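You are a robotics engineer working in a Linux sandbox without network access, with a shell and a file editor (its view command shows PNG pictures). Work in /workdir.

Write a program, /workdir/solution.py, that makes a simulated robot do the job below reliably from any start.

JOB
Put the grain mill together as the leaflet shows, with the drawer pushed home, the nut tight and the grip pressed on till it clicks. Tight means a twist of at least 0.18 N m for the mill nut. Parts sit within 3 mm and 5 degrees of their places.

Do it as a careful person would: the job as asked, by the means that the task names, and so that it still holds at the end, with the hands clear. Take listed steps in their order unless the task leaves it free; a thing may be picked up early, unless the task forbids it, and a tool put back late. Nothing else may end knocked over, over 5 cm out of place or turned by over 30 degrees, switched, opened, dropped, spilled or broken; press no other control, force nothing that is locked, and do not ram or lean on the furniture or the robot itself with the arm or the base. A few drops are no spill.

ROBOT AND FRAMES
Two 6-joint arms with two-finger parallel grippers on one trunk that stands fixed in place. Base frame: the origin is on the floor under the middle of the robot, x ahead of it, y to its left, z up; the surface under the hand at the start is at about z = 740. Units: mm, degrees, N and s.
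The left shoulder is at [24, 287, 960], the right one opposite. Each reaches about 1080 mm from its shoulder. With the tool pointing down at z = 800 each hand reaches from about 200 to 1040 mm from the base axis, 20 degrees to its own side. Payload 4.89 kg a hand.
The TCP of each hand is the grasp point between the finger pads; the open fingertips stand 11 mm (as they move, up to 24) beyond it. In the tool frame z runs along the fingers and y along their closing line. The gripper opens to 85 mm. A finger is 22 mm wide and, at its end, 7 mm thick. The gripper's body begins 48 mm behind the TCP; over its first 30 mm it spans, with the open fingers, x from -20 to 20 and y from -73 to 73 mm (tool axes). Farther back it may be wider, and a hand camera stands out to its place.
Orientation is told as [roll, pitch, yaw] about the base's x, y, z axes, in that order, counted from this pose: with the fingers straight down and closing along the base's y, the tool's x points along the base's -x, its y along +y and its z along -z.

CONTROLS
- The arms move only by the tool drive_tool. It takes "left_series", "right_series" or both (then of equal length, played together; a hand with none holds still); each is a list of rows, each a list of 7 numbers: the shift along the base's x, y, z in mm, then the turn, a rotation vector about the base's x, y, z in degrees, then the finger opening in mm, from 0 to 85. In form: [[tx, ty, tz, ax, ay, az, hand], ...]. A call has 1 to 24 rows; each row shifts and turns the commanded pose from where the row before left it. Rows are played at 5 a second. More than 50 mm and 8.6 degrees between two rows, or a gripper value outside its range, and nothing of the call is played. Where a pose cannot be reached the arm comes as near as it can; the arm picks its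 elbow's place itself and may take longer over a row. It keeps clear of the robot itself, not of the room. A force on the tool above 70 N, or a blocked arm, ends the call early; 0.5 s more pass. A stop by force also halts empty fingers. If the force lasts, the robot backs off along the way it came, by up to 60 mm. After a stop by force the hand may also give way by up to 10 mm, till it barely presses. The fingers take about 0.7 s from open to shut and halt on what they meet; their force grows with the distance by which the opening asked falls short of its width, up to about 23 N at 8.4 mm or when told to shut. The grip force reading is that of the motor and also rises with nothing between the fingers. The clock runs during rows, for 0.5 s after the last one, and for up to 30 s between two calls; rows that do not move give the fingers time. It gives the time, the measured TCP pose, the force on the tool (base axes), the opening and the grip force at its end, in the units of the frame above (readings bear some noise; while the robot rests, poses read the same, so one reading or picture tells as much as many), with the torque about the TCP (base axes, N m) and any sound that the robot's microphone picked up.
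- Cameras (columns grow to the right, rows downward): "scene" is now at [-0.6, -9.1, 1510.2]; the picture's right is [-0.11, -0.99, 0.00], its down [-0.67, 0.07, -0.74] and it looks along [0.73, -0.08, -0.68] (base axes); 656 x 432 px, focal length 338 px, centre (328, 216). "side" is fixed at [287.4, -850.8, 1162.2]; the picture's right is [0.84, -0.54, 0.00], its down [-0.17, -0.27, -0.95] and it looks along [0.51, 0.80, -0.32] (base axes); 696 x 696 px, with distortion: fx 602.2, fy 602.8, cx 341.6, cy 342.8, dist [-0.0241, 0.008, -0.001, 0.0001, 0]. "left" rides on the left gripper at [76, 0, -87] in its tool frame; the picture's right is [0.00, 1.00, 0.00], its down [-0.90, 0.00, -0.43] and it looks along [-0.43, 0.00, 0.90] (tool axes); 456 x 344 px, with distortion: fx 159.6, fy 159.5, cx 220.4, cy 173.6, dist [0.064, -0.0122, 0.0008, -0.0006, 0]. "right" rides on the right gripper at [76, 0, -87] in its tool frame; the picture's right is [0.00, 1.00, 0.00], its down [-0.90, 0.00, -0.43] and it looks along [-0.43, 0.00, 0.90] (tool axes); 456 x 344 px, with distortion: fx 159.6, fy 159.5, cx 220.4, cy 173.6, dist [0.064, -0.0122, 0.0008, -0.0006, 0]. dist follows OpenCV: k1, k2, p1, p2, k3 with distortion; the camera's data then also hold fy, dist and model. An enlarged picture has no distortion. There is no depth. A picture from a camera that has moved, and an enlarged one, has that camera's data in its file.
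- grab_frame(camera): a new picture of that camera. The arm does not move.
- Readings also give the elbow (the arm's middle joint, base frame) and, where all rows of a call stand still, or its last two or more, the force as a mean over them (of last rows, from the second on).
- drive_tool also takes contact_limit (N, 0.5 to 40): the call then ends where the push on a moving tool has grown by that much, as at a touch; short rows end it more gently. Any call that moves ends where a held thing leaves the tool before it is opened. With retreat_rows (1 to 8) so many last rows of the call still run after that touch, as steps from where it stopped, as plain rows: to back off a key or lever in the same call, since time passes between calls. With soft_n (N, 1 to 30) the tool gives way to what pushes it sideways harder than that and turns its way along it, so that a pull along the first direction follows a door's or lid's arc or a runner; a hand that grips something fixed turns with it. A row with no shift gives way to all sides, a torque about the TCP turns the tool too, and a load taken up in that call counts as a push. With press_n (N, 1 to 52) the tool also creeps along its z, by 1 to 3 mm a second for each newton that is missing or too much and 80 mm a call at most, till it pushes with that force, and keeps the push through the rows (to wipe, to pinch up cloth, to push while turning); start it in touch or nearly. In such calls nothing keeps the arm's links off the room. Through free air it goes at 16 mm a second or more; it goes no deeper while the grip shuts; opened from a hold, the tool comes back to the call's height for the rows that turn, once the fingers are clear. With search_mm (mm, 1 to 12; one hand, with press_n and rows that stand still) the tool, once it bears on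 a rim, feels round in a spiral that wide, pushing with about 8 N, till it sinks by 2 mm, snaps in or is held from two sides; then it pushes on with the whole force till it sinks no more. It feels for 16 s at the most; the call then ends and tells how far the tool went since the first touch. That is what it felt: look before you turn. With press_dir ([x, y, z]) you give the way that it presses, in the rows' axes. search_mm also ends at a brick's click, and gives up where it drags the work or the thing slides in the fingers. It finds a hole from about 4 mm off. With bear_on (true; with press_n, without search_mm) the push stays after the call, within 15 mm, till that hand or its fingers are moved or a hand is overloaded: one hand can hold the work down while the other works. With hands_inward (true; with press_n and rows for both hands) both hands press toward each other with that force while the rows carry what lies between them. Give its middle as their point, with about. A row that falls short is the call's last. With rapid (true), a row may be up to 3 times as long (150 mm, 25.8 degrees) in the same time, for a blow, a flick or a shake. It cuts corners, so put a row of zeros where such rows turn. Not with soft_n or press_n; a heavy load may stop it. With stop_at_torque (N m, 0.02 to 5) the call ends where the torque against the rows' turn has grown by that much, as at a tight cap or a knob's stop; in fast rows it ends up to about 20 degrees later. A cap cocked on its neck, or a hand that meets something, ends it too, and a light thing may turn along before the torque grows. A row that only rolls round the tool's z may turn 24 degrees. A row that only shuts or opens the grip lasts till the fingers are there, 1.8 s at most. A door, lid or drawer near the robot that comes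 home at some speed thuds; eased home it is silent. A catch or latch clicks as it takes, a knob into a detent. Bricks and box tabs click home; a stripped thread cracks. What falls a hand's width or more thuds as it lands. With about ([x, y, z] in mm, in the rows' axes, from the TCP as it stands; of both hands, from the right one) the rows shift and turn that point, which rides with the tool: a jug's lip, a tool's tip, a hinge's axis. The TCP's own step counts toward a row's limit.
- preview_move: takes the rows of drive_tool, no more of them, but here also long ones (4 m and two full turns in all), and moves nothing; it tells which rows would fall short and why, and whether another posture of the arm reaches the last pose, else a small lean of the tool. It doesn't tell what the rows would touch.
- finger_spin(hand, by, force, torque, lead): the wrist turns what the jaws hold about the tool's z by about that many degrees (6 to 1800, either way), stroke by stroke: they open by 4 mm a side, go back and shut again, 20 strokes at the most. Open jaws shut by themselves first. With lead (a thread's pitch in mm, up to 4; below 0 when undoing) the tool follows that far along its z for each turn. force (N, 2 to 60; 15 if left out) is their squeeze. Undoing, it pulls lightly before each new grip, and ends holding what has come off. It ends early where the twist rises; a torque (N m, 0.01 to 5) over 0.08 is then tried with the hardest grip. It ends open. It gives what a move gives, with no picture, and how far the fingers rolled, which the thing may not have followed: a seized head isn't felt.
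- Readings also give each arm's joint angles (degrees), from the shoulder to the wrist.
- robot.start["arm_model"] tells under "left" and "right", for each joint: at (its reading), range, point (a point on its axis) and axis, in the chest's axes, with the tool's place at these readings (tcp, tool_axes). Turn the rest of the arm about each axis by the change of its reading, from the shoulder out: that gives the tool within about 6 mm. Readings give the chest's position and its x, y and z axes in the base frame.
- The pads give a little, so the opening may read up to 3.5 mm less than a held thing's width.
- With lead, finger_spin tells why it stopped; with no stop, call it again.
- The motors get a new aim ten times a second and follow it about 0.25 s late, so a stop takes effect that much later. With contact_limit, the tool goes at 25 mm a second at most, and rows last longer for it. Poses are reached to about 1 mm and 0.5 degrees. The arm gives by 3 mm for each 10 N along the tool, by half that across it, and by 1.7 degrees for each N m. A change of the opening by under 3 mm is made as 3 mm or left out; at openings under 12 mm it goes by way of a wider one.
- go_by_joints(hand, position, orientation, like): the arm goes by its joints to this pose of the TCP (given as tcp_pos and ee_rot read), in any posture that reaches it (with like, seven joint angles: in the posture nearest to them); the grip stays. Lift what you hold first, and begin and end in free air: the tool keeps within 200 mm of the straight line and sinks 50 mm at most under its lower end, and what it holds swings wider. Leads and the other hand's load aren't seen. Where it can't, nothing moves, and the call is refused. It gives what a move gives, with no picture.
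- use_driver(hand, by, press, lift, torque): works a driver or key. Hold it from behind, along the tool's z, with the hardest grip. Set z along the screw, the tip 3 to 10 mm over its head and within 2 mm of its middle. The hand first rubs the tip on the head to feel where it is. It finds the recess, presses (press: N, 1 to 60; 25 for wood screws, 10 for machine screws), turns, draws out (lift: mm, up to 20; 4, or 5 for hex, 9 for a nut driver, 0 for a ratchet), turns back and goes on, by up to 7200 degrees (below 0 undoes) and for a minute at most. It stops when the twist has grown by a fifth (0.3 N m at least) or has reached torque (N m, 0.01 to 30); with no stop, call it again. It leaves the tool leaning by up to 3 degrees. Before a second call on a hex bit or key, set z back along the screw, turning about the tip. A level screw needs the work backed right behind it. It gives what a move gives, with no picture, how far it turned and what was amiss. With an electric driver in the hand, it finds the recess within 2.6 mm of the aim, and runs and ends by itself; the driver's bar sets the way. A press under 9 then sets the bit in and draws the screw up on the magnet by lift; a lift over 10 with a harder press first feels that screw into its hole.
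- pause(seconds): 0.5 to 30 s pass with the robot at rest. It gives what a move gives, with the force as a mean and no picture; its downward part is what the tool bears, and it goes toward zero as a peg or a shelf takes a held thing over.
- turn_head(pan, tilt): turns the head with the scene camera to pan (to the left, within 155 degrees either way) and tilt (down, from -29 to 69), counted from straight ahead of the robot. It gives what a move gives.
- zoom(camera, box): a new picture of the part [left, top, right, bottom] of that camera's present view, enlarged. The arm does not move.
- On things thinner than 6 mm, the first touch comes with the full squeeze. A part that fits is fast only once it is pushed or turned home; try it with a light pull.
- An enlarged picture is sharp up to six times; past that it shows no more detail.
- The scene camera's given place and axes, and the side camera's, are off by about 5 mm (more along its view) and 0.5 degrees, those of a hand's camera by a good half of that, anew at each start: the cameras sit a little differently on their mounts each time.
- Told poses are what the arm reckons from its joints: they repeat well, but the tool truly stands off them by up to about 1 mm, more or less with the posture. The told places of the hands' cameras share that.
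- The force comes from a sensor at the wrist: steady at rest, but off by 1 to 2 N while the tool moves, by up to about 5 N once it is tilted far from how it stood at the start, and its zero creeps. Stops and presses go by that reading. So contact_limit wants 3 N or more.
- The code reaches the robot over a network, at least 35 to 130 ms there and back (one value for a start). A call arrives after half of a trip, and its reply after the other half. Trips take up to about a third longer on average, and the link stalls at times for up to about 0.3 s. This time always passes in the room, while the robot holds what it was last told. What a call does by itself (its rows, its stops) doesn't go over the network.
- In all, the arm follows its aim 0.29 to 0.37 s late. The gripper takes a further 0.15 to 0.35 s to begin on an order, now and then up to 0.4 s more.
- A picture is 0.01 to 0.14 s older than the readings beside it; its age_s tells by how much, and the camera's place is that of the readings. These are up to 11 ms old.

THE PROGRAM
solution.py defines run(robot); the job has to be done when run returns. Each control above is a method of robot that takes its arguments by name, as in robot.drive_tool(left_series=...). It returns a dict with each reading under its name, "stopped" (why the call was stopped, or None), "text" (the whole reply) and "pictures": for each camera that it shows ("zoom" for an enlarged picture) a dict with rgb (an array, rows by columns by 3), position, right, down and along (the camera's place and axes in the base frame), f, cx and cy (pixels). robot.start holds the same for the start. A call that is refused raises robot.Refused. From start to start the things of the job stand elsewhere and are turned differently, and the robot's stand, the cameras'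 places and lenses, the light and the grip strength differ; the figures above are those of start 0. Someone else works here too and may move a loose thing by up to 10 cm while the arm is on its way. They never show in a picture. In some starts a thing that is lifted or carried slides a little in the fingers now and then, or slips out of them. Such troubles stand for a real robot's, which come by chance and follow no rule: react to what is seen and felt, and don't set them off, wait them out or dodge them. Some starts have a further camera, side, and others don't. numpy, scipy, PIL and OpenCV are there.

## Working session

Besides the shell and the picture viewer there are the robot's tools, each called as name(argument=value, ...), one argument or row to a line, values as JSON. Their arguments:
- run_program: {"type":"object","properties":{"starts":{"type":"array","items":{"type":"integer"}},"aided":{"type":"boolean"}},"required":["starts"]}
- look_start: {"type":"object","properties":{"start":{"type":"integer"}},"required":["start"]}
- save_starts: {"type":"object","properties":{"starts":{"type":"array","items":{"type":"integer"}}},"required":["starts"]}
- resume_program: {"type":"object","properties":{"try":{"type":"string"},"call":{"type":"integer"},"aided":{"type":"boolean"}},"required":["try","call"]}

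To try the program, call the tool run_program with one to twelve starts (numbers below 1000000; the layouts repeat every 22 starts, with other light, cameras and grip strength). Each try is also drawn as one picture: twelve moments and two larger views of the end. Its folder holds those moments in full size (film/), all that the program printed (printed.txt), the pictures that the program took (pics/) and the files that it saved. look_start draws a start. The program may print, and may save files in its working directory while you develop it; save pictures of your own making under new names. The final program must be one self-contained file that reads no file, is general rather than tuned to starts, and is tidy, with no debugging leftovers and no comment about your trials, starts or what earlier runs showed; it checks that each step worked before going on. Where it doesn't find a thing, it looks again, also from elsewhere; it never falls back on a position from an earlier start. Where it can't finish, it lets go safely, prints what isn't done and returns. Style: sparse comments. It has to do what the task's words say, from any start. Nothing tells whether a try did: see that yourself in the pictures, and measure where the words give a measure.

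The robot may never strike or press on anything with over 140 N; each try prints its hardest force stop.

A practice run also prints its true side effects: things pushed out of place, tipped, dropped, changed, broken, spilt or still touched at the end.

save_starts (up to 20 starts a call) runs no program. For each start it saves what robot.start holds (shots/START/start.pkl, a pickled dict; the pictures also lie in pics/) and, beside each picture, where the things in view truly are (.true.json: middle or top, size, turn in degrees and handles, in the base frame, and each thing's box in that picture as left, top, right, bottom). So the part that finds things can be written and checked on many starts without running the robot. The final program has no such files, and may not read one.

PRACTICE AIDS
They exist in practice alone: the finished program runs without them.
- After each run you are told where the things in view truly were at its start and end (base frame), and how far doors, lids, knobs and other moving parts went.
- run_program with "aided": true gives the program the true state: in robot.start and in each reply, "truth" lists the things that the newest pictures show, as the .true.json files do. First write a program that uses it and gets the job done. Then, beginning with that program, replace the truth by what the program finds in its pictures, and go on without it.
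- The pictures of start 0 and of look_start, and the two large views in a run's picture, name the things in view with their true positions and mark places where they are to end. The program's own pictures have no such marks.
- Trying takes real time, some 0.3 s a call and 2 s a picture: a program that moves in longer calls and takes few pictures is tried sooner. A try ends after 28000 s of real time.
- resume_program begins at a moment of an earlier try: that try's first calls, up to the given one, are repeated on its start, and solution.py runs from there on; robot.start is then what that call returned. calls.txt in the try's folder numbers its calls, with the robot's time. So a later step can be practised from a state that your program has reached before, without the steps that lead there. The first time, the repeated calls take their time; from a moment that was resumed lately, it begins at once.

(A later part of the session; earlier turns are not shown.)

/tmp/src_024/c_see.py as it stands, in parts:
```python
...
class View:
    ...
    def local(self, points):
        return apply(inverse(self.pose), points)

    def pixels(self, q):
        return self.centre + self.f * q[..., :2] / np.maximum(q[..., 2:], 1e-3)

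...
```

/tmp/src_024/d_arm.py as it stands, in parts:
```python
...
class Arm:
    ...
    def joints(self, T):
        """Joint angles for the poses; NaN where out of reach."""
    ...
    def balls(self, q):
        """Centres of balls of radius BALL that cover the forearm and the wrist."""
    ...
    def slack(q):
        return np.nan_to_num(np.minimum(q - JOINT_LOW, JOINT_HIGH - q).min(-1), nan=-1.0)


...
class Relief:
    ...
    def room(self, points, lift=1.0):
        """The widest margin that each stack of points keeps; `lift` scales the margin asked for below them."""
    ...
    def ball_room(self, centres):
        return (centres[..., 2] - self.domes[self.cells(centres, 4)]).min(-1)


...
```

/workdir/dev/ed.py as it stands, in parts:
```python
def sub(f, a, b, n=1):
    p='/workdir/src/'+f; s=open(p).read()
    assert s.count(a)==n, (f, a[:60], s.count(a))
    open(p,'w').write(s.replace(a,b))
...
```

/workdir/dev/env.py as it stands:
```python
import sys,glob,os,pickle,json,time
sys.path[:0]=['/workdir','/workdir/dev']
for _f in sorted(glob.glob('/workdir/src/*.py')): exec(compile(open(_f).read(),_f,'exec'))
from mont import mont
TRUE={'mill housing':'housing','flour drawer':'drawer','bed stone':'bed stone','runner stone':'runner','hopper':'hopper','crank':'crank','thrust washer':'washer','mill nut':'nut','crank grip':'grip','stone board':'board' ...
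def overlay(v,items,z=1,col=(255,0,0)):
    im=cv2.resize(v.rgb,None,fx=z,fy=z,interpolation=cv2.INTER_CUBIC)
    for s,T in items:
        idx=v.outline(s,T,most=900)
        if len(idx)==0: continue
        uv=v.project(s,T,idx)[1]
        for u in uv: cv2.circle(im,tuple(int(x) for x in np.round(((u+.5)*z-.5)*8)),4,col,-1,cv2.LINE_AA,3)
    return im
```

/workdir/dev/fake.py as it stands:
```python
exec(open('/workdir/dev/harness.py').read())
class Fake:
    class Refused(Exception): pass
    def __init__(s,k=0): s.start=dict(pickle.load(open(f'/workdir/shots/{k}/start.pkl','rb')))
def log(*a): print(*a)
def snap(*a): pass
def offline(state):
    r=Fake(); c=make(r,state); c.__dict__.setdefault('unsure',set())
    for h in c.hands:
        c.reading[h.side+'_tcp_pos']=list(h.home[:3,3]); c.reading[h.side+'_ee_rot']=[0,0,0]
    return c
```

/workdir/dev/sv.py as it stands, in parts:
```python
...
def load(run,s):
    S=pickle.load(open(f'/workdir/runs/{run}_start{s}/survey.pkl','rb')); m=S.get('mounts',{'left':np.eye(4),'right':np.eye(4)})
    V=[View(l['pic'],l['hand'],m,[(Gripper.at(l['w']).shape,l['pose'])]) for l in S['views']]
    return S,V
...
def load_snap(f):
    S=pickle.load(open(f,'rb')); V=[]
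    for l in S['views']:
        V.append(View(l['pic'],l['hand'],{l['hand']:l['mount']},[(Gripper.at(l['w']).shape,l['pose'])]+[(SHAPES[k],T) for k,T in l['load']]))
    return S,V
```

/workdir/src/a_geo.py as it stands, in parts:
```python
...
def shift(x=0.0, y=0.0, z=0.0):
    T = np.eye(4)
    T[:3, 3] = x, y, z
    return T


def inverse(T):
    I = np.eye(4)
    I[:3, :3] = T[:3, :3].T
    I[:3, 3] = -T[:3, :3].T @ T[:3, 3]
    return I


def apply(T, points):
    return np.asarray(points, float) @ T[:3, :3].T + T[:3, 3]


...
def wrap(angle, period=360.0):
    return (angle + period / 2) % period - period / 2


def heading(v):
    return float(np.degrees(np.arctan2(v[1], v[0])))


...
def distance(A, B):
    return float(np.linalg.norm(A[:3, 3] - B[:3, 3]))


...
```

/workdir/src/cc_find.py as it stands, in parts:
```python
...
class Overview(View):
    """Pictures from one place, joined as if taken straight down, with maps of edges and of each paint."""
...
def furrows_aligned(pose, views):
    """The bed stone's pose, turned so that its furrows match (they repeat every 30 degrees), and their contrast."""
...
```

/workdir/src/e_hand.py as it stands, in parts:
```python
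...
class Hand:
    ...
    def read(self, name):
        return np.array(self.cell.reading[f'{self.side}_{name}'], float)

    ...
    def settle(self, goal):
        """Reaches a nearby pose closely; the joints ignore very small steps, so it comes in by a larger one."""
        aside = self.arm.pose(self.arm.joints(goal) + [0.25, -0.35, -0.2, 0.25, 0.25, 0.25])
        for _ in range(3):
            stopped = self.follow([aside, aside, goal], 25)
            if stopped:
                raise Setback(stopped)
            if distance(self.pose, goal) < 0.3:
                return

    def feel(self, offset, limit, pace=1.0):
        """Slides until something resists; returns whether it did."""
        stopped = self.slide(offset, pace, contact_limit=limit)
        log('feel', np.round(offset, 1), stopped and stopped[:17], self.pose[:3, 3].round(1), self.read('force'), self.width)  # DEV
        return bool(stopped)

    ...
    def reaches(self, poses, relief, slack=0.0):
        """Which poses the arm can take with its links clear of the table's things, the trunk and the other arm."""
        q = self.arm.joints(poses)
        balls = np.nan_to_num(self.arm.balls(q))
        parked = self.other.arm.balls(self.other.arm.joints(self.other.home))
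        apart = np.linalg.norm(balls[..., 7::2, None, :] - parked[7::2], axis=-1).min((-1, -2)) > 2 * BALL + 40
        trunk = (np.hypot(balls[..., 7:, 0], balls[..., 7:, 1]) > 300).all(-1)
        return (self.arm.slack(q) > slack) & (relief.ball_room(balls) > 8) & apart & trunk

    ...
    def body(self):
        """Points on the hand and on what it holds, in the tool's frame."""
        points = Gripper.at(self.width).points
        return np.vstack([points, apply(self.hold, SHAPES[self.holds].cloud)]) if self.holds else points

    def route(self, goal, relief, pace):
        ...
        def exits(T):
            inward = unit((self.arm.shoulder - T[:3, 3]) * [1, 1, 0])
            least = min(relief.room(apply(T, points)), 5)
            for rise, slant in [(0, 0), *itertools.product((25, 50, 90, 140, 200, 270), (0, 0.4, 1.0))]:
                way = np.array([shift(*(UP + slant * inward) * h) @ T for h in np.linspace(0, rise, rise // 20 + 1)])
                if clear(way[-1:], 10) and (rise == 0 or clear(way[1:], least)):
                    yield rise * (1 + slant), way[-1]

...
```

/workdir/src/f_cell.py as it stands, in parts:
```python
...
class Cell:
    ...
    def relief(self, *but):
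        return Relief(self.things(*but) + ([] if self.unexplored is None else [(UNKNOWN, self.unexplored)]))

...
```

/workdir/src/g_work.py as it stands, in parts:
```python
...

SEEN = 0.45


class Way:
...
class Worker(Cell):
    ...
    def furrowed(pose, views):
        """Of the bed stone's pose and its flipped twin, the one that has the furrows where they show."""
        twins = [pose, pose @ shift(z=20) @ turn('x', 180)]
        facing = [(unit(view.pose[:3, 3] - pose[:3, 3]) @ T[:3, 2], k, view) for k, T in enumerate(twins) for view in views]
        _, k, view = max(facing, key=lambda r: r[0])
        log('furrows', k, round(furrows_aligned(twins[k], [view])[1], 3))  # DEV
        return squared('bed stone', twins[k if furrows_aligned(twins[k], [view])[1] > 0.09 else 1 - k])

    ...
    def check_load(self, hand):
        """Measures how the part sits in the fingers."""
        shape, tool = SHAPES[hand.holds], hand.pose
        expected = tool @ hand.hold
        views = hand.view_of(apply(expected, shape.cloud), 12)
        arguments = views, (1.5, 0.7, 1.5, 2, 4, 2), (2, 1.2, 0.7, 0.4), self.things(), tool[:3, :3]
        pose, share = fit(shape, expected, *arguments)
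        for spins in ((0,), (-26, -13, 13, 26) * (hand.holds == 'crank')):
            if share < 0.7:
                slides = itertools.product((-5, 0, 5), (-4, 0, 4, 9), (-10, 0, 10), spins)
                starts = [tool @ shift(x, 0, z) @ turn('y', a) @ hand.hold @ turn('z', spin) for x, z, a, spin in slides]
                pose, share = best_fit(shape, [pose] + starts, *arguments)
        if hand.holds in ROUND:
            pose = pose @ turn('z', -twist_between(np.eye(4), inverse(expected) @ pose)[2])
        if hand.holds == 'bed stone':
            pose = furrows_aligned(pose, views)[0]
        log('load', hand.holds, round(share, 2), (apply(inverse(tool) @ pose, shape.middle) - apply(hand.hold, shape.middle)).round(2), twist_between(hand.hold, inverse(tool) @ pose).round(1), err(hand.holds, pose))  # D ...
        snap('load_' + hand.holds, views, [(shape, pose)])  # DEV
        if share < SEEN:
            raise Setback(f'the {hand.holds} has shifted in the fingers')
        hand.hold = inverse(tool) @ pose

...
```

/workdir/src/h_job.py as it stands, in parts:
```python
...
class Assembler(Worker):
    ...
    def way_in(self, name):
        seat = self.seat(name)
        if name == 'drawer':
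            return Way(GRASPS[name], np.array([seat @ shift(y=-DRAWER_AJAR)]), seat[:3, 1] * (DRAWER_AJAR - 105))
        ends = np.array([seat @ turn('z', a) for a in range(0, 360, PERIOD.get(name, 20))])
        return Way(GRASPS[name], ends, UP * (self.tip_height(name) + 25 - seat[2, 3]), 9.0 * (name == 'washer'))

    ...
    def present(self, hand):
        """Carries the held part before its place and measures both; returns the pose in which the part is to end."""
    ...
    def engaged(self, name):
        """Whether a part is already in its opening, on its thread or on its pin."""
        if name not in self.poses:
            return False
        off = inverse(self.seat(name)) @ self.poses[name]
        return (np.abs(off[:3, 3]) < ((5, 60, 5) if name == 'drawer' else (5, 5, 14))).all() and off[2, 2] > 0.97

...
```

```bash
cd /workdir; cp solution.py dev/solution_027.py; grep -n "^50[3-9] \|^51[0-9] " runs/026_start7/replies.txt | cut -c1-520; cat dev/rp.py
```

```text
321:503 drive_tool {} time_s: 1005.1; left_tcp_pos: [419.8, 540.2, 1090.2]; left_ee_rot: [0.2, -0.2, -0.1]; left_force: [0.1, 0.0, 0.1]; left_moment: [-0.02, 0.04, 0.0]; left_grip_width: 15.9; left_grip_force: 0.1; left_joint angles: [-39.1, -18.8, 0.0, 113.3, 94.8, 90.1, -39.2]; left_elbow: [-42.0, 328.1, 1361.9]; right_tcp_pos: [595.1, -1.4, 969.7]; right_ee_rot: [-3.9, -56.6, -18.9]; right_force: [-1.9, -0.3, -0.2]; right_moment: [0.05, -0.16, 0.14]; right_grip_width: 28.8; right_grip_force: 32.6; right_joint an
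322:504 drive_tool {'contact_limit': 4.0} time_s: 1007.4; left_tcp_pos: [419.8, 540.2, 1090.2]; left_ee_rot: [0.2, -0.2, -0.1]; left_force: [0.3, 0.3, -0.3]; left_moment: [-0.07, 0.06, 0.0]; left_grip_width: 15.9; left_grip_force: 0.0; left_joint angles: [-39.1, -18.8, 0.0, 113.3, 94.8, 90.1, -39.2]; left_elbow: [-42.0, 328.1, 1361.9]; right_tcp_pos: [595.2, -1.4, 965.2]; right_ee_rot: [-3.8, -56.7, -18.9]; right_force: [-1.2, -0.1, 1.0]; right_moment: [0.06, -0.17, 0.14]; right_grip_width: 28.8; right_grip_force: 
323:505 drive_tool {} time_s: 1008.4; left_tcp_pos: [419.8, 540.2, 1090.2]; left_ee_rot: [0.2, -0.2, -0.1]; left_force: [0.1, 0.3, 0.0]; left_moment: [-0.05, 0.04, 0.01]; left_grip_width: 15.9; left_grip_force: 0.0; left_joint angles: [-39.1, -18.8, 0.0, 113.3, 94.8, 90.1, -39.2]; left_elbow: [-42.0, 328.1, 1361.9]; right_tcp_pos: [595.0, -1.4, 967.0]; right_ee_rot: [-3.9, -56.6, -18.9]; right_force: [-1.5, -0.8, -0.4]; right_moment: [0.09, -0.15, 0.17]; right_grip_width: 28.8; right_grip_force: 33.1; right_joint a
324:506 drive_tool {'contact_limit': 4.0} time_s: 1010.3; left_tcp_pos: [419.8, 540.2, 1090.2]; left_ee_rot: [0.2, -0.2, -0.1]; left_force: [-0.1, 0.3, 0.2]; left_moment: [-0.07, 0.02, 0.01]; left_grip_width: 15.9; left_grip_force: 0.1; left_joint angles: [-39.1, -18.8, 0.0, 113.3, 94.8, 90.1, -39.2]; left_elbow: [-42.0, 328.1, 1361.9]; right_tcp_pos: [595.1, -1.2, 965.1]; right_ee_rot: [-3.8, -56.7, -18.9]; right_force: [-1.2, -0.5, 1.6]; right_moment: [0.1, -0.14, 0.16]; right_grip_width: 28.8; right_grip_force: 
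325:507 drive_tool {} time_s: 1012.1; left_tcp_pos: [419.8, 540.2, 1090.2]; left_ee_rot: [0.2, -0.2, -0.1]; left_force: [-0.2, 0.5, 0.3]; left_mean force: [0.02, 0.17, 0.01]; left_moment: [-0.08, -0.01, 0.02]; left_grip_width: 15.9; left_grip_force: 0.1; left_joint angles: [-39.1, -18.8, 0.0, 113.3, 94.8, 90.1, -39.2]; left_elbow: [-42.0, 328.1, 1361.9]; right_tcp_pos: [595.1, -1.2, 965.1]; right_ee_rot: [-3.8, -56.7, -18.9]; right_force: [-1.7, -0.2, -0.8]; right_mean force: [-1.48, -0.14, 0.13]; right_moment: [0.
326:508 drive_tool {} time_s: 1013.7; left_tcp_pos: [419.8, 540.2, 1090.2]; left_ee_rot: [0.2, -0.2, -0.1]; left_force: [-0.3, 0.3, 0.2]; left_moment: [-0.06, -0.02, 0.0]; left_grip_width: 15.9; left_grip_force: 0.0; left_joint angles: [-39.1, -18.8, 0.0, 113.3, 94.8, 90.1, -39.2]; left_elbow: [-42.0, 328.1, 1361.9]; right_tcp_pos: [560.3, 13.5, 989.4]; right_ee_rot: [-3.8, -56.7, -18.9]; right_force: [-1.2, 0.1, -0.7]; right_moment: [0.01, -0.2, 0.06]; right_grip_width: 43.2; right_grip_force: 0.1; right_joint ang
327:509 drive_tool {} time_s: 1015.3; left_tcp_pos: [419.8, 540.2, 1090.2]; left_ee_rot: [0.2, -0.2, -0.1]; left_force: [-0.1, -0.1, -0.2]; left_mean force: [0.02, 0.16, 0.0]; left_moment: [0.0, 0.01, 0.01]; left_grip_width: 15.9; left_grip_force: 0.2; left_joint angles: [-39.1, -18.8, 0.0, 113.3, 94.8, 90.1, -39.2]; left_elbow: [-42.0, 328.1, 1361.9]; right_tcp_pos: [560.3, 13.6, 989.5]; right_ee_rot: [-3.8, -56.7, -18.9]; right_force: [-1.4, -0.1, -0.5]; right_mean force: [-1.29, -0.06, -0.66]; right_moment: [0.0
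328:510 pause {'seconds': 0.5} time_s: 1016.5; left_tcp_pos: [419.8, 540.2, 1090.2]; left_ee_rot: [0.2, -0.2, -0.1]; left_force: [0.0, 0.4, 0.1]; left_mean force: [0.01, 0.18, 0.02]; left_moment: [-0.07, 0.02, 0.01]; left_grip_width: 15.9; left_grip_force: 0.1; left_joint angles: [-39.1, -18.8, 0.0, 113.3, 94.8, 90.1, -39.2]; left_elbow: [-42.0, 328.1, 1361.9]; right_tcp_pos: [560.3, 13.6, 989.5]; right_ee_rot: [-3.8, -56.7, -18.9]; right_force: [-1.2, -0.3, -0.5]; right_mean force: [-1.26, -0.04, -0.67]; right_mom
329:515 drive_tool {} time_s: 1018.2; left_tcp_pos: [419.8, 540.2, 1090.2]; left_ee_rot: [0.2, -0.2, -0.1]; left_force: [0.2, 0.0, -0.1]; left_mean force: [0.03, 0.19, 0.05]; left_moment: [-0.02, 0.04, 0.01]; left_grip_width: 15.9; left_grip_force: 0.0; left_joint angles: [-39.1, -18.8, 0.0, 113.3, 94.8, 90.1, -39.2]; left_elbow: [-42.0, 328.1, 1361.9]; right_tcp_pos: [560.3, 13.6, 989.5]; right_ee_rot: [-3.8, -56.7, -18.9]; right_force: [-1.2, -0.2, -0.8]; right_mean force: [-1.29, -0.05, -0.68]; right_moment: [0.
330:516 drive_tool {} time_s: 1019.8; left_tcp_pos: [419.8, 540.2, 1090.2]; left_ee_rot: [0.2, -0.2, -0.1]; left_force: [-0.4, 0.0, 0.0]; left_moment: [-0.02, -0.03, 0.0]; left_grip_width: 15.9; left_grip_force: 0.1; left_joint angles: [-39.1, -18.8, 0.0, 113.3, 94.8, 90.1, -39.2]; left_elbow: [-42.0, 328.1, 1361.9]; right_tcp_pos: [526.0, 28.4, 1014.5]; right_ee_rot: [-3.8, -56.7, -19.0]; right_force: [-0.9, -0.7, -0.8]; right_moment: [0.06, -0.16, 0.12]; right_grip_width: 14.1; right_grip_force: 0.0; right_joint 
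331:517 drive_tool {} time_s: 1020.8; left_tcp_pos: [419.8, 540.2, 1090.2]; left_ee_rot: [0.2, -0.2, -0.1]; left_force: [0.0, 0.2, -0.1]; left_mean force: [0.07, 0.17, 0.04]; left_moment: [-0.04, 0.02, 0.01]; left_grip_width: 15.9; left_grip_force: 0.0; left_joint angles: [-39.1, -18.8, 0.0, 113.3, 94.8, 90.1, -39.2]; left_elbow: [-42.0, 328.1, 1361.9]; right_tcp_pos: [526.1, 28.5, 1014.6]; right_ee_rot: [-3.8, -56.7, -18.9]; right_force: [-0.8, -0.7, -1.0]; right_mean force: [-0.94, -0.53, -0.64]; right_moment: [0
332:518 pause {'seconds': 0.5} time_s: 1022.0; left_tcp_pos: [419.8, 540.2, 1090.2]; left_ee_rot: [0.2, -0.2, -0.1]; left_force: [0.3, 0.1, -0.1]; left_mean force: [0.09, 0.18, 0.04]; left_moment: [-0.03, 0.06, 0.0]; left_grip_width: 15.9; left_grip_force: 0.0; left_joint angles: [-39.1, -18.8, 0.0, 113.3, 94.8, 90.1, -39.2]; left_elbow: [-42.0, 328.1, 1361.9]; right_tcp_pos: [526.1, 28.5, 1014.5]; right_ee_rot: [-3.8, -56.7, -18.9]; right_force: [-0.7, -0.2, -0.4]; right_mean force: [-0.9, -0.59, -0.61]; right_mom
import re,sys
f,a,b=sys.argv[1],float(sys.argv[2]),float(sys.argv[3])
for l in open(f):
    m=re.search(r'time_s: ([\d.]+)',l)
    if not m or not a<=float(m.group(1))<=b: continue
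    o=l.split(' time_s')[0][:70]+' t'+m.group(1)
    for s in('left','right'):
        g=lambda k:re.search(s+'_'+k+r': ([^;]+)',l).group(1)
        p=eval(g('tcp_pos'))
        if abs(p[0]-420)+abs(abs(p[1])-540)>20: o+=f" {s[0]} {g('tcp_pos')} {g('ee_rot')} F{g('force')} w{g('grip_width')}"
    print(o)
```

```bash
cd /workdir; export OMP_NUM_THREADS=1; cat > dev/t7.py <<'E'
exec(open('/workdir/dev/fake.py').read())
c=offline('/workdir/runs/026_start7/state_setback510.pkl')
h=c.hands[1]
for p in ([595.1,-1.2,965.1],[560.3,13.6,989.5],[526.1,28.5,1014.5]):
    c.reading['right_tcp_pos']=p; c.reading['right_ee_rot']=[-3.8,-56.7,-18.9]; c.reading['right_grip_width']=14
    T=h.pose; q=h.arm.joints(T); b=h.arm.balls(q)
    print(q, h.arm.slack(q), np.hypot(b[7:,0],b[7:,1]).min(), c.relief().ball_room(b), c.relief().room(apply(T,h.body())))
E
python dev/t7.py; grep "^510 " runs/026_start7/replies.txt | grep -o "right_joint[^;]*"; grep "^518 " runs/026_start7/replies.txt | grep -o "right_joint[^;]*"; python - <<'E'
import pickle
s=pickle.load(open('/workdir/shots/0/start.pkl','rb'))
print(s['arm_model']['right']['range'])
E
```

```text
[ 42.33  32.58 101.66 166.32 139.72  48.11] 26.277756043344112 331.09603072908084 240.69090581850503 0.0
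[ 45.71  28.79 102.39 159.71 141.43  52.7 ] 24.57300699381682 298.2144060549733 271.77449293670804 10.0
[ 49.16  25.29 102.22 152.05 142.97  57.74] 23.02982811109996 266.9378944974406 304.54908273179115 20.0
right_joint angles: [45.7, 28.8, 0.0, 102.4, 159.6, 141.4, 52.8]
right_joint angles: [49.1, 25.3, 0.0, 102.2, 151.9, 143.0, 57.8]
[[-170.0, 170.0], [-95.0, 112.0], [0.0, 0.0], [2.0, 164.0], [-66.0, 273.0], [-170.0, 170.0], [-175.0, 175.0]]
```

```bash
cd /workdir; for f in runs/02[3-6]_start*/log.txt; do awk -v f=$f '/ lifted /{t=$1} / LOST /{print f, $0, "dt", $1-t}' $f; done; echo; for f in runs/02[4-6]_start*/log.txt; do echo $f $(grep SETBACK $f | cut -d' ' -f3- | sed 's/.*SETBACK //' | uniq -c | tr '\n' ';' | tr -s ' '); done | cut -c1-330
```

```text
runs/025_start2/log.txt  794.9 LOST nut [728.  -7. 901.] dt 2.6
runs/026_start9/log.txt  627.6 LOST crank [ 663. -106.  957.] dt 3.3

runs/024_start0/log.txt 1 the bed stone is not where it was; 1 the fingers did not close on the washer; 5 no grasp suits the nut;
runs/024_start1/log.txt 1 the washer slipped out of the fingers; 1 no grasp suits the nut; 1 the nut slipped out of the fingers;
runs/024_start2/log.txt 1 the drawer slipped out of the fingers; 1 the drawer is not where it was; 1 stopped in row 1 (right hand): the held thing left the tool; the commanded pose is now the measured one; 1 the drawer slipped out of the fingers; 1 the hopper slipped out of the fingers; 1 the arm did not get through: stopped in 
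runs/024_start3/log.txt 1 the washer slipped out of the fingers;
runs/024_start4/log.txt 2 the fingers did not close on the washer; 1 the washer is not where it was;
runs/024_start5/log.txt 1 the crank does not sit in its place; 2 the fingers did not close on the washer; 1 the washer is not where it was; 2 no grasp suits the washer;
runs/025_start0/log.txt
runs/025_start1/log.txt
runs/025_start2/log.txt 1 the crank has shifted in the fingers; 1 the crank is not where it was; 1 the crank has shifted in the fingers; 1 the nut slipped out of the fingers; 3 the nut is not tight; 1 the fingers did not close on the nut; 1 the nut is not tight; 2 the fingers did not close on the nut;
runs/025_start3/log.txt
runs/025_start4/log.txt
runs/025_start5/log.txt
runs/026_start10/log.txt
runs/026_start24/log.txt
runs/026_start6/log.txt
runs/026_start7/log.txt 1 the drawer does not slide in; 1 the bed stone is not where it was; 8 no clear way for the arm;
runs/026_start8/log.txt 1 the hopper is not to be seen;
runs/026_start9/log.txt 1 the bed stone does not go on; 1 the crank slipped out of the fingers; 1 the crank is not where it was; 2 the crank is not to be seen; 1 the crank is not where it was; 2 the crank is not to be seen; 1 the crank is not where it was;
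```

```bash
cd /workdir; grep -n "LOST" -B3 -A40 runs/026_start9/log.txt | cut -c1-170 | head -90; ls runs/026_start9/*.pkl | grep -i "scan\|state_setback" | tr '\n' ' '; cat dev/sv.py dev/show.py
```

```text
189- 620.2 feel [-0.2  0.3 -5.6] None [ 839.  -218.5  781.5] [-0.4 -0.6  0.2] 49.2
190- 622.1 closed crank 30.7 24.0 [ 0.1 -0.6  0. ] [-0.3  0.6  0.7]
191- 624.3 lifted 30.7 [-0.3 -0.5 -2.1] [ 0.06 -0.04  0.  ]
192: 627.6 LOST crank [ 663. -106.  957.]
193- 627.6 SETBACK the crank slipped out of the fingers
194- 628.7 STATE setback361 361
195- 653.3 still housing 0.38 ERR[-1.1  1.4  1.8] yaw-1.1 t0
196- 653.3 find housing 0.38 ERR[-1.1  1.4  1.8] yaw-1.1 t0
197- 653.3 still board:1 0.78 ERR[-1.6  0.5 -3.9] yaw-179.7 t0
198- 653.3 still board:2 0.73 ERR[-1.2  0.1  0.4] yaw-179.6 t0
199- 653.3 still leaflet 0.6 ERR[ 0.  -0.2 -0.2] yaw-0.0 t0
200- 653.3 still rests 0.51 
201- 653.3 find crank 0.38 ERR[  9.5  13.4 -43.1] yaw-21.2 t32
202- 653.3 still nut 0.64 ERR[-2.   0.6  1.2] yaw91.0 t0
203- 653.3 still grip 0.72 ERR[-1.2  1.   0.1] yaw87.9 t78
204- 653.3 still washer 0.61 ERR[-1.1  1.2 -0.3] yaw90.8 t0
205- 672.2 refit crank 0.13 0.12 166.7
206- 672.2 study crank 0.12 0.16 moved [-3.9  4.3 -1. ] tilt 172.6 ERR[  5.6  17.7 -43.4] yaw-16.6 t32
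207- 672.2 SETBACK the crank is not where it was
208- 673.7 STATE setback394 394
209- 699.0 still housing 0.51 ERR[-1.  -0.1  2.3] yaw-0.8 t0
210- 699.0 still board:1 0.7 ERR[-1.7  0.6 -3.9] yaw-179.9 t0
211- 699.0 still board:2 0.71 ERR[-0.8 -0.3  0.4] yaw-179.6 t0
212- 699.0 still leaflet 0.57 ERR[ 0.1 -0.3 -0.2] yaw0.0 t0
213- 699.0 still rests 0.49 
214- 699.0 find crank 0.28 ERR[-47.7  71.3 -42. ] yaw-133.2 t32
215- 699.0 still nut 0.58 ERR[-1.7  1.2  1.5] yaw91.9 t0
216- 699.0 still grip 0.69 ERR[-0.9  0.1  0.1] yaw88.0 t78
217- 699.0 still washer 0.64 ERR[-0.9  0.4 -0.2] yaw91.5 t0
218- 699.0 SETBACK the crank is not to be seen
219- 709.3 STATE setback422 422
220- 734.5 still housing 0.53 ERR[-1.2 -0.7  2.2] yaw-0.5 t0
221- 734.5 still board:1 0.73 ERR[-1.9  0.7 -3.7] yaw-179.9 t0
222- 734.5 still board:2 0.74 ERR[-0.4 -0.4  0.4] yaw-179.6 t0
223- 734.5 still leaflet 0.59 ERR[-0.6 -0.  -0.3] yaw0.5 t0
224- 734.5 still rests 0.46 
225- 734.5 find crank 0.18 ERR[-71.8  47.5 -42.8] yaw-133.6 t32
226- 734.5 still nut 0.57 ERR[-1.5  1.3  1.7] yaw91.6 t0
227- 734.5 still grip 0.65 ERR[-1.   0.5  0.1] yaw85.5 t78
228- 734.5 still washer 0.72 ERR[-0.8  0.1 -0.2] yaw91.5 t0
229- 734.5 SETBACK the crank is not to be seen
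230- 745.5 STATE setback450 450
231- 767.6 still housing 0.41 ERR[-1.7  1.   2.5] yaw-0.8 t0
232- 767.6 find housing 0.41 ERR[-1.7  1.   2.5] yaw-0.8 t0
runs/026_start9/snap_001_scan.pkl runs/026_start9/snap_027_scan.pkl runs/026_start9/snap_054_scan.pkl runs/026_start9/snap_057_scan.pkl runs/026_start9/snap_059_scan.pkl runs/026_start9/snap_061_scan.pkl runs/026_start9/snap_064_scan.pkl runs/026_start9/snap_066_scan.pkl runs/026_start9/snap_068_scan.pkl runs/026_start9/state_setback190.pkl runs/026_start9/state_setback361.pkl runs/026_start9/state_setback394.pkl runs/026_start9/state_setback422.pkl runs/026_start9/state_setback450.pkl runs/026_start9/state_setback481.pkl runs/026_start9/state_setback509.pkl runs/026_start9/state_setback537.pkl runs/026_start9/state_setback568.pkl exec(open('/workdir/dev/env.py').read())
def load(run,s):
    S=pickle.load(open(f'/workdir/runs/{run}_start{s}/survey.pkl','rb')); m=S.get('mounts',{'left':np.eye(4),'right':np.eye(4)})
    V=[View(l['pic'],l['hand'],m,[(Gripper.at(l['w']).shape,l['pose'])]) for l in S['views']]
    return S,V
def true_pose(t):
    n=TRUE[t['name']]; s=SHAPES[n]
    return shift(*t['centre'])@turn('z',t['yaw'])@shift(*-s.middle)
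def load_snap(f):
    S=pickle.load(open(f,'rb')); V=[]
    for l in S['views']:
        V.append(View(l['pic'],l['hand'],{l['hand']:l['mount']},[(Gripper.at(l['w']).shape,l['pose'])]+[(SHAPES[k],T) for k,T in l['load']]))
    return S,V
exec(open('/workdir/dev/sv.py').read())
# show.py out name files... : crops round the fitted thing, raw and overlaid
out,name=sys.argv[1:3]; ims=[]
for f in sys.argv[3:]:
    S,V=load_snap(f)
    for v in V:
        T=S['fit'][0]; s=SHAPES[name]; uv=v.pixels(v.local(apply(T,s.cloud))); c=(uv.min(0)+uv.max(0))/2; r=np.ptp(uv,axis=0).max()*0.62
        for im in (v.rgb,overlay(v,[(s,T)])):
            ims.append(cv2.resize(cv2.getRectSubPix(np.ascontiguousarray(im),(int(2*r),int(2*r)),tuple(map(float,c))),(250,250),interpolation=cv2.INTER_CUBIC))
ims+=[ims[0]*0]*(-len(ims)%4)
cv2.imwrite(out,np.vstack([np.hstack(ims[i:i+4]) for i in range(0,len(ims),4)])[...,::-1])
```

```bash
cd /workdir; grep -n "plan drawer" -A32 runs/026_start7/log.txt | cut -c1-170 | head -62; grep -h "load bed" runs/02[56]_start*/log.txt | cut -c1-150
```

```text
24: 148.4 plan drawer Way 3.2 left (array([ 0.,  0., -1.]), array([-23.,   4.,  48.]), 0.0)
25- 154.0 refit drawer 0.82 0.82 0.3
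26- 154.0 study drawer 0.82 0.87 moved [ 2.5 -0.5 -0. ] tilt 0.0 ERR[ 0.2 -0.4  1. ] yaw-0.1 t0
27- 156.4 refit drawer 0.78 0.78 0.2
28- 156.4 study drawer 0.78 0.82 moved [ 2.8 -0.4 -0. ] tilt 0.0 ERR[ 0.5 -0.2  1. ] yaw-0.1 t0
29: 156.4 plan drawer Way 3.0 left (array([ 0., -0., -1.]), array([-23.,   4.,  48.]), 0.0)
30- 163.0 feel [  0.  -0. -26.] None [ 707.6 -157.8  802.8] [ 0.  -0.3  0.2] 25.5
31- 164.8 feel [-0.7 -0.2 -5.9] None [ 706.4 -158.   797.4] [1.2 0.  0.3] 25.5
32- 166.4 closed drawer 8.1 32.6 [0.1 0.3 0.6] [-0.6 -0.   0.5]
33- 168.4 lifted 8.1 [ 0.1 -0.1 -0.8] [-0.04  0.03 -0.01]
34- 180.8 mill housing 0.75 [ 1.5 -1.3 -1.2] 0.1 ERR[ 2.3 -1.1  0.3] yaw0.2 t0
35- 183.2 load drawer 0.81 [ 0.98  0.82 -0.87] [ 0.3  0.3 -0.1] ERR[ 1.2 -0.   0.8] yaw0.2 t0
36- 191.4 feel [ 60.5 -13.7  -0. ] stopped in row 17 [518.9 122.2 803.2] [-0.1  0.4 -0.6] 8.1
37- 198.2 mill housing 0.77 [ 0.1 -0.1  0.1] 0.0 ERR[ 2.3 -1.2  0.5] yaw0.2 t0
38- 200.6 load drawer 0.75 [0.09 0.24 0.58] [-0.   0.3  0. ] ERR[ 0.7 -0.1  1. ] yaw0.2 t0
39- 208.5 feel [ 60.5 -13.7   0. ] stopped in row 15 [513.4 123.7 803.1] [ 0.3  0.4 -0.5] 8.1
40- 215.0 mill housing 0.74 [ 0.1 -0.1  0.1] -0.0 ERR[ 2.4 -1.3  0.5] yaw0.2 t0
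41- 217.3 load drawer 0.81 [-0.07 -0.33 -0.33] [-0.1 -0.3 -0.1] ERR[1.2 0.2 0.8] yaw0.2 t0
42- 224.3 feel [ 60.5 -13.7   0.1] stopped in row 18 [521.1 121.5 803. ] [0.9 0.3 0.5] 8.1
43- 226.1 SETBACK the drawer does not slide in
44- 227.2 STATE setback116 116
45- 234.4 feel [ -0.  -0. -45.] stopped in row 12 [512.4 315.7 789.1] [-0.5  0.4  0.3] 8.1
46- 237.1 feel [ -0.  -0. -16.] stopped in row 6  [512.2 315.9 789.2] [ 0.2 -0.7  0.5] 8.1
47- 240.0 put down drawer [520.88 294.09 741.49] askew 0 tool [ 0.   -0.01 -1.  ] [-0.2 -0.2  1.2]
48- 265.5 still housing 0.59 ERR[-0.8 -0.2  0.8] yaw0.2 t0
49- 265.5 still board:1 0.63 ERR[-0.9 -0.5  0. ] yaw179.8 t0
50- 265.5 still board:2 0.7 ERR[-0.9 -0.9 -3.9] yaw-179.9 t0
51- 265.5 still leaflet 0.61 ERR[ 0.3 -0.7 -0.8] yaw-0.6 t0
52- 265.5 still hopper 0.53 ERR[ 0.5 -0.2  0.3] yaw45.6 t0
53- 265.5 still drawer 0.7 ERR[-0.4 -1.4  1.9] yaw-0.2 t0
54- 265.5 still runner 0.54 ERR[-0.3  0.5 -0.4] yaw119.5 t0
55- 265.5 still bed stone 0.55 ERR[-0.3  0.   0.2] yaw101.9 t0
56- 265.5 still rests 0.34 
57- 265.5 find rests 0.6 
58- 265.5 still crank 0.51 ERR[-0.6  0.   0.3] yaw0.2 t0
59- 265.5 still nut 0.53 ERR[-0.3 -1.1  0. ] yaw38.3 t0
60- 265.5 still grip 0.69 ERR[-1.1  0.7  0.9] yaw-115.8 t78
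61- 265.5 still washer 0.49 ERR[-0.8 -0.8  0.1] yaw90.7 t0
62: 265.5 plan drawer Way 3.2 right (array([ 0.01, -0.  , -1.  ]), array([23., -4., 48.]), 0.0)
63- 274.2 refit drawer 0.76 0.76 0.3
64- 274.2 study drawer 0.76 0.82 moved [-1.   1.1 -0.4] tilt 0.0 ERR[-1.4 -0.3  0.2] yaw-0.2 t0
65- 276.7 refit drawer 0.76 0.75 0.2
66- 276.7 study drawer 0.75 0.82 moved [-1.3  1.1 -0.4] tilt 0.0 ERR[-1.7 -0.3  0.2] yaw-0.2 t0
67: 276.7 plan drawer Way 3.0 right (array([-0.,  0., -1.]), array([23., -4., 48.]), 0.0)
68- 283.3 feel [ -0.   0. -26.] None [511.2 316.1 793.7] [-0.1 -0.4  0.8] 25.5
69- 285.1 feel [-0.3 -0.1 -5.6] None [510.7 315.8 787.8] [ 0.2 -0.4  0.6] 25.5
70- 286.4 closed drawer 8.1 33.0 [ 0.3 -0.3  0.2] [-0.2 -0.2 -0.3]
71- 288.4 lifted 8.1 [ 0.5  0.1 -1.1] [ 0.02  0.12 -0.01]
72- 295.0 mill housing 0.76 [-0.8 -0.   1.1] 0.2 ERR[-1.6 -0.2  1.9] yaw0.4 t0
73- 297.3 load drawer 0.71 [ 1.9   2.14 -1.36] [-0.4  0.2 -0. ] ERR[-2.5 -0.9  1.6] yaw0.4 t0
74- 307.1 feel [ 60.5 -13.5   0.1] stopped in row 21 [536.  120.7 802.8] [-0.4 -1.9 -0.6] 8.1
75- 329.0 feel [ 59.9 -13.4   0.1] stopped in row 16 [537.2  95.1 799.7] [-1.6  0.2  0.5] 0.0
76- 329.0 pushed [-0.3 -0.1 -0. ]
77- 338.4 mill housing 0.84 [ 0.4  0.4 -1.2] -0.2 ERR[-1.2  0.2  0.7] yaw0.2 t0
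78- 338.4 confirm drawer 0.73 [-0.3 -1.2  0. ] 0.1 -0.0 ERR[-1.9  0.2 -0.1] yaw0.2 t0
79- 339.9 STATE before_bed_stone 191
80- 339.9 plan bed stone Way 0.9 left (array([ 0.63,  0.12, -0.77]), array([10.,  0., 23.]), 0.2)
81- 351.0 refit bed stone 0.87 0.87 0.1
82- 351.0 furrows 0 0.295
83- 351.0 study bed stone 0.87 0.89 moved [ 0.9 -1.1 -0. ] tilt 0.0 ERR[ 0.6 -1.1  0.5] yaw101.9 t0
84- 353.4 refit bed stone 0.87 0.87 0.0
85- 353.4 furrows 0 0.274
 282.5 load bed stone 0.87 [ 1.3  -1.01 -0.83] [-0.2  0.  -0.2] ERR[ 0.5 -0.5  2.2] yaw0.7 t0
 256.1 load bed stone 0.83 [ 0.42 -0.85 -1.16] [0.1 0.2 0.1] ERR[0.2 1.9 1.8] yaw-176.2 t1
 271.1 load bed stone 0.85 [-0.16 -0.27 -0.15] [-0.   0.6 -0. ] ERR[-0.   2.2  1.9] yaw-176.4 t0
 255.0 load bed stone 0.72 [-4.8   0.57  4.26] [ 0.3 -2.   0.3] ERR[ 1.4 -1.1  1.3] yaw-179.5 t1
 262.9 load bed stone 0.8 [-3.02 -0.12  2.75] [-0.2 -0.5 -0.2] ERR[ 0.7 -0.9  0.1] yaw179.7 t0
 270.6 load bed stone 0.8 [0.02 0.14 0.29] [0.1 1.4 0.1] ERR[ 0.7 -0.2 -0.4] yaw179.7 t0
 263.8 load bed stone 0.83 [-1.05 -0.19 -1.81] [-0.1  0.6 -0.1] ERR[0.6 0.7 1.2] yaw-0.1 t0
 271.7 load bed stone 0.84 [ 1.27 -0.39  0.6 ] [-0.1  0.3 -0.1] ERR[ 0.4 -1.   0.1] yaw0.6 t0
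 262.7 load bed stone 0.81 [ 0.33  0.35 -1.05] [ 0.5  0.5 -0.4] ERR[-0.5 -0.9  1. ] yaw-179.0 t0
 265.7 load bed stone 0.85 [ 0.7  -0.39 -1.04] [0.8 0.8 0.6] ERR[1.4 0.4 0.4] yaw-179.6 t0
 274.8 load bed stone 0.79 [-0.01 -0.09 -0.07] [ 0.2  0.2 -0.2] ERR[ 1.  -0.1  0.4] yaw-179.4 t0
 265.8 load bed stone 0.8 [ 1.32 -1.25 -0.43] [-0.9  1.7 -0.8] ERR[-0.9 -0.8  1.6] yaw-179.0 t1
 262.1 load bed stone 0.82 [ 0.65  0.28 -1.88] [-0.   1.1  0.7] ERR[-0.3 -0.4  2.7] yaw-180.0 t1
 467.0 load bed stone 0.86 [ 0.49  0.55 -0.33] [-0.4  2.2  0.3] ERR[ 0.2 -1.2  1.6] yaw-179.2 t0
 253.8 load bed stone 0.78 [-0.24 -0.7  -1.07] [ 0.   2.  -0.6] ERR[-0.9 -1.4  2.1] yaw-179.4 t0
 246.2 load bed stone 0.85 [-0.2   0.14  0.21] [0.7 0.6 0.7] ERR[ 0.5 -0.   0.3] yaw-0.6 t0
 263.3 load bed stone 0.84 [-0.06 -0.06  0.44] [-5.   0.3 -6.2] ERR[ 0.4 -0.6  0.5] yaw7.7 t1
 273.4 load bed stone 0.81 [-0.13 -0.02  0.07] [-0.   0.1  0. ] ERR[ 0.7 -0.8  0.7] yaw7.4 t1
 289.3 load bed stone 0.8 [0.08 0.08 0.02] [-1.6  0.3 -1.9] ERR[ 0.8 -0.7 -0. ] yaw10.3 t1
 299.8 load bed stone 0.83 [ 0.36 -0.01  0.35] [ 0.1  0.1 -0.1] ERR[ 0.2 -0.2  0.6] yaw10.7 t1
 322.3 load bed stone 0.84 [-0.19  0.09 -0.44] [-1.6  0.9 -1.9] ERR[ 0.3 -0.9  0.4] yaw12.8 t0
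 337.1 load bed stone 0.85 [-0.37 -0.08  0.64] [2.9 0.4 3.4] ERR[ 1.1 -1.4  0.3] yaw8.1 t1
 350.3 load bed stone 0.82 [ 0.41 -0.07 -0.32] [-6.7 -0.1 -7.4] ERR[ 0.8 -0.5  0.1] yaw18.6 t1
 445.6 load bed stone 0.81 [-0.15  0.5  -0.91] [-0.1  2.4  0.6] ERR[-0.2  0.8  0.3] yaw-178.7 t0
 462.0 load bed stone 0.77 [-0.89  0.1   0.68] [0.2 1.2 0.2] ERR[-0.6  0.9  1.1] yaw-179.1 t3
```

```bash
cd /workdir; export OMP_NUM_THREADS=1; cat > dev/t_fur.py <<'E'
exec(open('/workdir/dev/sv.py').read())
for f in sorted(glob.glob('/workdir/runs/02[56]_start*/snap_*load_bed_stone.pkl')):
    S,V=load_snap(f); T=S['fit'][0]; P,c=furrows_aligned(T,V); t=S['truth']['bed stone']
    print(f[14:36],round(c,3),round(wrap(heading(P[:3,0])-t['yaw'],30),1),round(T[2,3]))
E
python dev/t_fur.py; python dev/show.py /tmp/a.png "bed stone" $(ls runs/026_start9/snap_*load_bed_stone.pkl | head -4)
```

```text
025_start0/snap_017_lo 0.276 0.2 970
025_start1/snap_017_lo 0.259 0.8 970
025_start1/snap_018_lo 0.198 0.6 830
025_start2/snap_016_lo 0.205 0.5 960
025_start2/snap_017_lo 0.242 -0.3 928
025_start2/snap_018_lo 0.245 0.2 923
025_start3/snap_017_lo 0.278 -0.1 969
025_start4/snap_017_lo 0.287 0.6 968
025_start5/snap_016_lo 0.094 0.0 969
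026_start10/snap_017_l 0.067 0.4 968
026_start10/snap_018_l 0.066 0.6 923
026_start24/snap_016_l 0.28 1.0 971
026_start6/snap_016_lo 0.294 0.0 972
026_start7/snap_035_lo 0.263 0.8 970
026_start8/snap_016_lo 0.275 0.6 970
026_start9/snap_016_lo 0.047 -0.6 968
026_start9/snap_017_lo 0.014 7.7 923
026_start9/snap_019_lo 0.015 7.4 969
026_start9/snap_020_lo 0.013 10.3 829
026_start9/snap_021_lo 0.012 10.7 829
026_start9/snap_022_lo 0.011 12.8 828
026_start9/snap_024_lo 0.016 8.1 969
026_start9/snap_025_lo 0.009 -11.4 829
026_start9/snap_034_lo 0.243 1.3 969
026_start9/snap_035_lo 0.102 0.9 826
```

View /tmp/a.png

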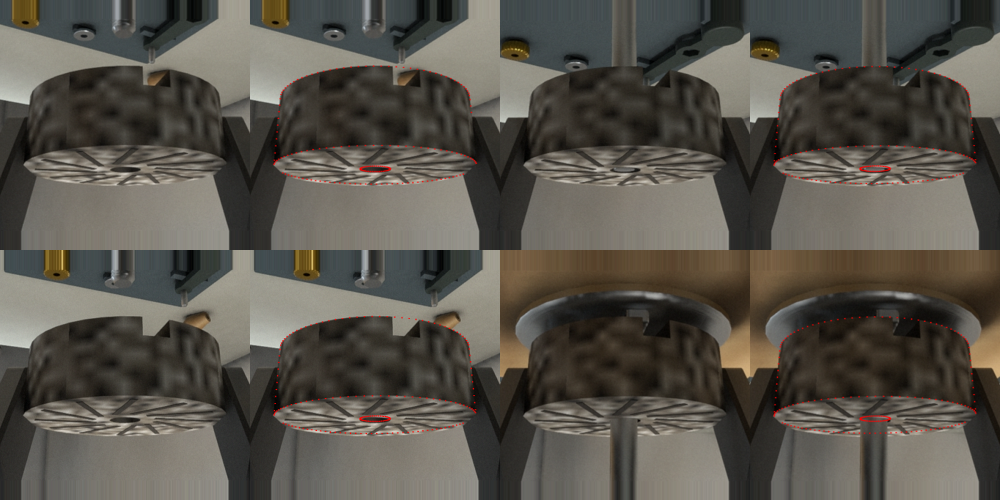

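```bash
cd /workdir; export OMP_NUM_THREADS=1; cat dev/ed.py; python - <<'E'
import sys; sys.path.insert(0,'dev')
from ed import *
sub('src/e_hand.py',"> 300).all(-1)","> 300 + 20 * min(slack, 0)).all(-1)")
sub('src/e_hand.py',"(0, 0.4, 1.0))]:","(0, 0.4, 1.0, -0.7))]:")
sub('src/e_hand.py',"yield rise * (1 + slant), way[-1]","yield rise * (1 + abs(slant)), way[-1]")
sub('src/g_work.py',"""        if hand.holds == 'bed stone':
            pose = furrows_aligned(pose, views)[0]
""","""        if hand.holds == 'bed stone':
            aligned, contrast = furrows_aligned(pose, views)
            pose = aligned if contrast > FURROWS_SHOW else pose
""")
sub('src/g_work.py',"[1] > 0.09 else","[1] > FURROWS_SHOW else")
sub('src/g_work.py',"SEEN = 0.45\n","SEEN = 0.45\nFURROWS_SHOW = 0.09\n")
sub('src/h_job.py',"""        for _ in range(3):
            end, back = self.present(hand), self.way_in('drawer').back
            goal = shift(z=2.2) @ end @ inverse(hand.hold)
            hand.settle(shift(*back) @ goal)
            hand.feel(-back, 5, 3)
            if distance(hand.pose, goal) < 12:""","""        for side in (0, 1.3, -1.3):
            end, back = self.present(hand), self.way_in('drawer').back
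            goal = end @ shift(side, 0, 2.2) @ inverse(hand.hold)
            hand.settle(shift(*back) @ goal)
            hand.feel(-back, 6, 3)
            if distance(hand.pose, goal) < 18:""")
sub('src/h_job.py',"((5, 60, 5) if name","((5, 66, 5) if name")
E
head -24 runs/026_start8/log.txt | cut -c1-120; cat dev/t_find.py
```

```text
def sub(f, a, b, n=1):
    p='/workdir/src/'+f; s=open(p).read()
    assert s.count(a)==n, (f, a[:60], s.count(a))
    open(p,'w').write(s.replace(a,b))
def between(f, a, b, new):
    p='/workdir/src/'+f; s=open(p).read(); i=s.index(a); j=s.index(b,i) if b else len(s)
    open(p,'w').write(s[:i]+new+s[j:])
  19.4 find housing 0.42 ERR[-0.6 -0.8  0.9] yaw0.4 t0
  51.9 calibrate right 0.73 [-1.9 -0.2 -4.4] ERR[-0.3  2.   0.6] yaw0.0 t0
  80.4 calibrate left 0.72 [-0.8 -0.  -2.3] ERR[-0.8  0.2  0.5] yaw-0.1 t0
  80.4 find board:1 0.47 ERR[-1.5  1.4 -3.9] yaw-179.9 t0
  80.4 find board:2 0.49 ERR[-1.7  0.3  0.4] yaw179.5 t0
  80.4 find leaflet 0.51 ERR[-0.3  0.1 -0.9] yaw0.0 t0
  80.4 find hopper 0.11 ERR[ 67.4 -39.5  -8.6] yaw-122.2 t0
  80.4 find drawer 0.62 ERR[-0.7  1.9  0.9] yaw0.6 t0
  80.4 find runner 0.51 ERR[-1.1  0.5  0.6] yaw117.1 t0
  80.4 find bed stone 0.56 ERR[-1.6 -0.5  1.1] yaw98.2 t0
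  80.4 find rests 0.45 
  80.4 find crank 0.41 ERR[ 0.3  2.2 -0. ] yaw-0.1 t0
  80.4 find nut 0.57 ERR[-0.3  1.3  0.5] yaw-72.4 t0
  80.4 find grip 0.79 ERR[0.3 0.8 0.3] yaw-87.2 t78
  80.4 find washer 0.64 ERR[ 0.5  1.3 -0.1] yaw90.2 t0
  80.4 move [-215.01    0.      0.  ] 20.0
  80.4 plan housing Way 0.1 left (array([-0.05, -0.67, -0.74]), array([-75.,   0.,  95.]), np.float64(0.0))
 119.2 feel [ -1.3 -17.4 -19.3] None [861.1   3.7 865. ] [2.  1.4 0.1] 42.5
 120.9 feel [-0.3 -3.4 -4. ] None [860.2   0.3 860.9] [2.4 1.2 0.3] 42.5
 122.4 closed housing 8.2 33.4 [ 7.8 -0.2  0.2] [0.9 0.1 0.1]
 132.5 feel [-215.    0.    0.] None [649.    0.2 860.7] [17.  -1.  -0.4] 8.2
 140.5 mill housing 0.87 [0.5 2.4 2.1] -18.4 ERR[-0.9  1.3  2.2] yaw0.4 t0
 142.1 STATE before_drawer 64
 142.1 plan drawer Way 3.2 left (array([ 0., -0., -1.]), array([-23.,  -4.,  48.]), 0.0)
exec(open('/workdir/dev/sv.py').read())
run=sys.argv[1]
for s in [int(a) for a in sys.argv[2:]]:
    S,V=load(run,s); t0=time.time(); O=[Overview(V[i:i+4]) for i in range(0,16,4)]
    c=Cell.__new__(Cell); c.poses={'housing':S['housing']}; line=[]
    c.poses['housing']=true_pose(S['truth']['mill housing'])
    for key in ('board:1','board:2','leaflet','hopper','drawer','runner','bed stone','rests','crank','nut','grip','washer'):
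        n=key.split(':')[0]; t=time.time(); sc=c.find(key,O)
        if key not in c.poses: line.append(f'{key}:NONE {sc:.2f}'); continue
        T=c.poses[key]; m=apply(T,SHAPES[n].middle)
        tr=[t_ for k,t_ in S['truth'].items() if TRUE.get(k)==n or (n=='rests' and k=='crank board')]
        if not tr: continue
        t_=min(tr,key=lambda t:np.linalg.norm(t['centre']-m))
        if n in('board','rests'): m=np.r_[T[:2,3],t_['centre'][2]]
        e=np.linalg.norm(t_['centre']-m)
        ey=wrap(heading(T[:3,0])-t_['yaw'],180 if n=='board' else 360) if n in('board','leaflet','drawer','crank','rests') else 0
        line.append(f"{key[:4]} {sc:.2f}"+(f" BAD{np.round(m-t_['centre']).astype(int)}{ey:.0f}" if e>4.5 or abs(ey)>5 else ''))
    print(s,f'{time.time()-t0:.0f}s','|'.join(line),flush=True)
    pickle.dump(c.poses,open(f'/workdir/dev/found_{s}.pkl','wb'))Traceback (most recent call last):
  File "<stdin>", line 3, in <module>
  File "/workdir/dev/ed.py", line 2, in sub
    p='/workdir/src/'+f; s=open(p).read()
                           ~~~~^^^
FileNotFoundError: [Errno 2] No such file or directory: '/workdir/src/src/e_hand.py'
```

```bash
cd /workdir; export OMP_NUM_THREADS=1; cat > dev/ov.py <<'E'
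exec(open('/workdir/dev/sv.py').read())
def overviews_of(f):
    S,V=load_snap(f); return S,[Overview(V[i:i+4]) for i in range(0,len(V),4)]
def ov_picture(O,out,items=(),centre=None,r=None,size=500):
    ims=[]
    for o in O:
        im=overlay(o,items) if items else o.rgb
        if centre is not None:
            uv=o.pixels(o.local(np.array(centre,float))); im=cv2.getRectSubPix(np.ascontiguousarray(im),(2*r,2*r),tuple(map(float,uv)))
        k=size/max(im.shape[:2]); im=cv2.resize(im,None,fx=k,fy=k,interpolation=cv2.INTER_AREA if k<1 else cv2.INTER_CUBIC); c=np.zeros((size,size,3),np.uint8); c[:im.shape[0],:im.shape[1]]=im[:size,:size]; ims.append(c)
    ims+=[ims[0]*0]*(len(ims)%2)
    cv2.imwrite(out,np.vstack([np.hstack(ims[i:i+2]) for i in range(0,len(ims),2)])[...,::-1])
E
python - <<'E'
exec(open('/workdir/dev/ov.py').read())
S,O=overviews_of('/workdir/runs/026_start8/snap_001_scan.pkl'); ov_picture(O,'/tmp/a.png')
print([o.pose[:3,3] for o in O])
E
```

```text
[array([ 512.5,  249.6, 1162.5]), array([ 737.4,  249.8, 1143.4]), array([ 514.4, -249.1, 1161.3]), array([ 737.6, -249.5, 1143.7])]
```

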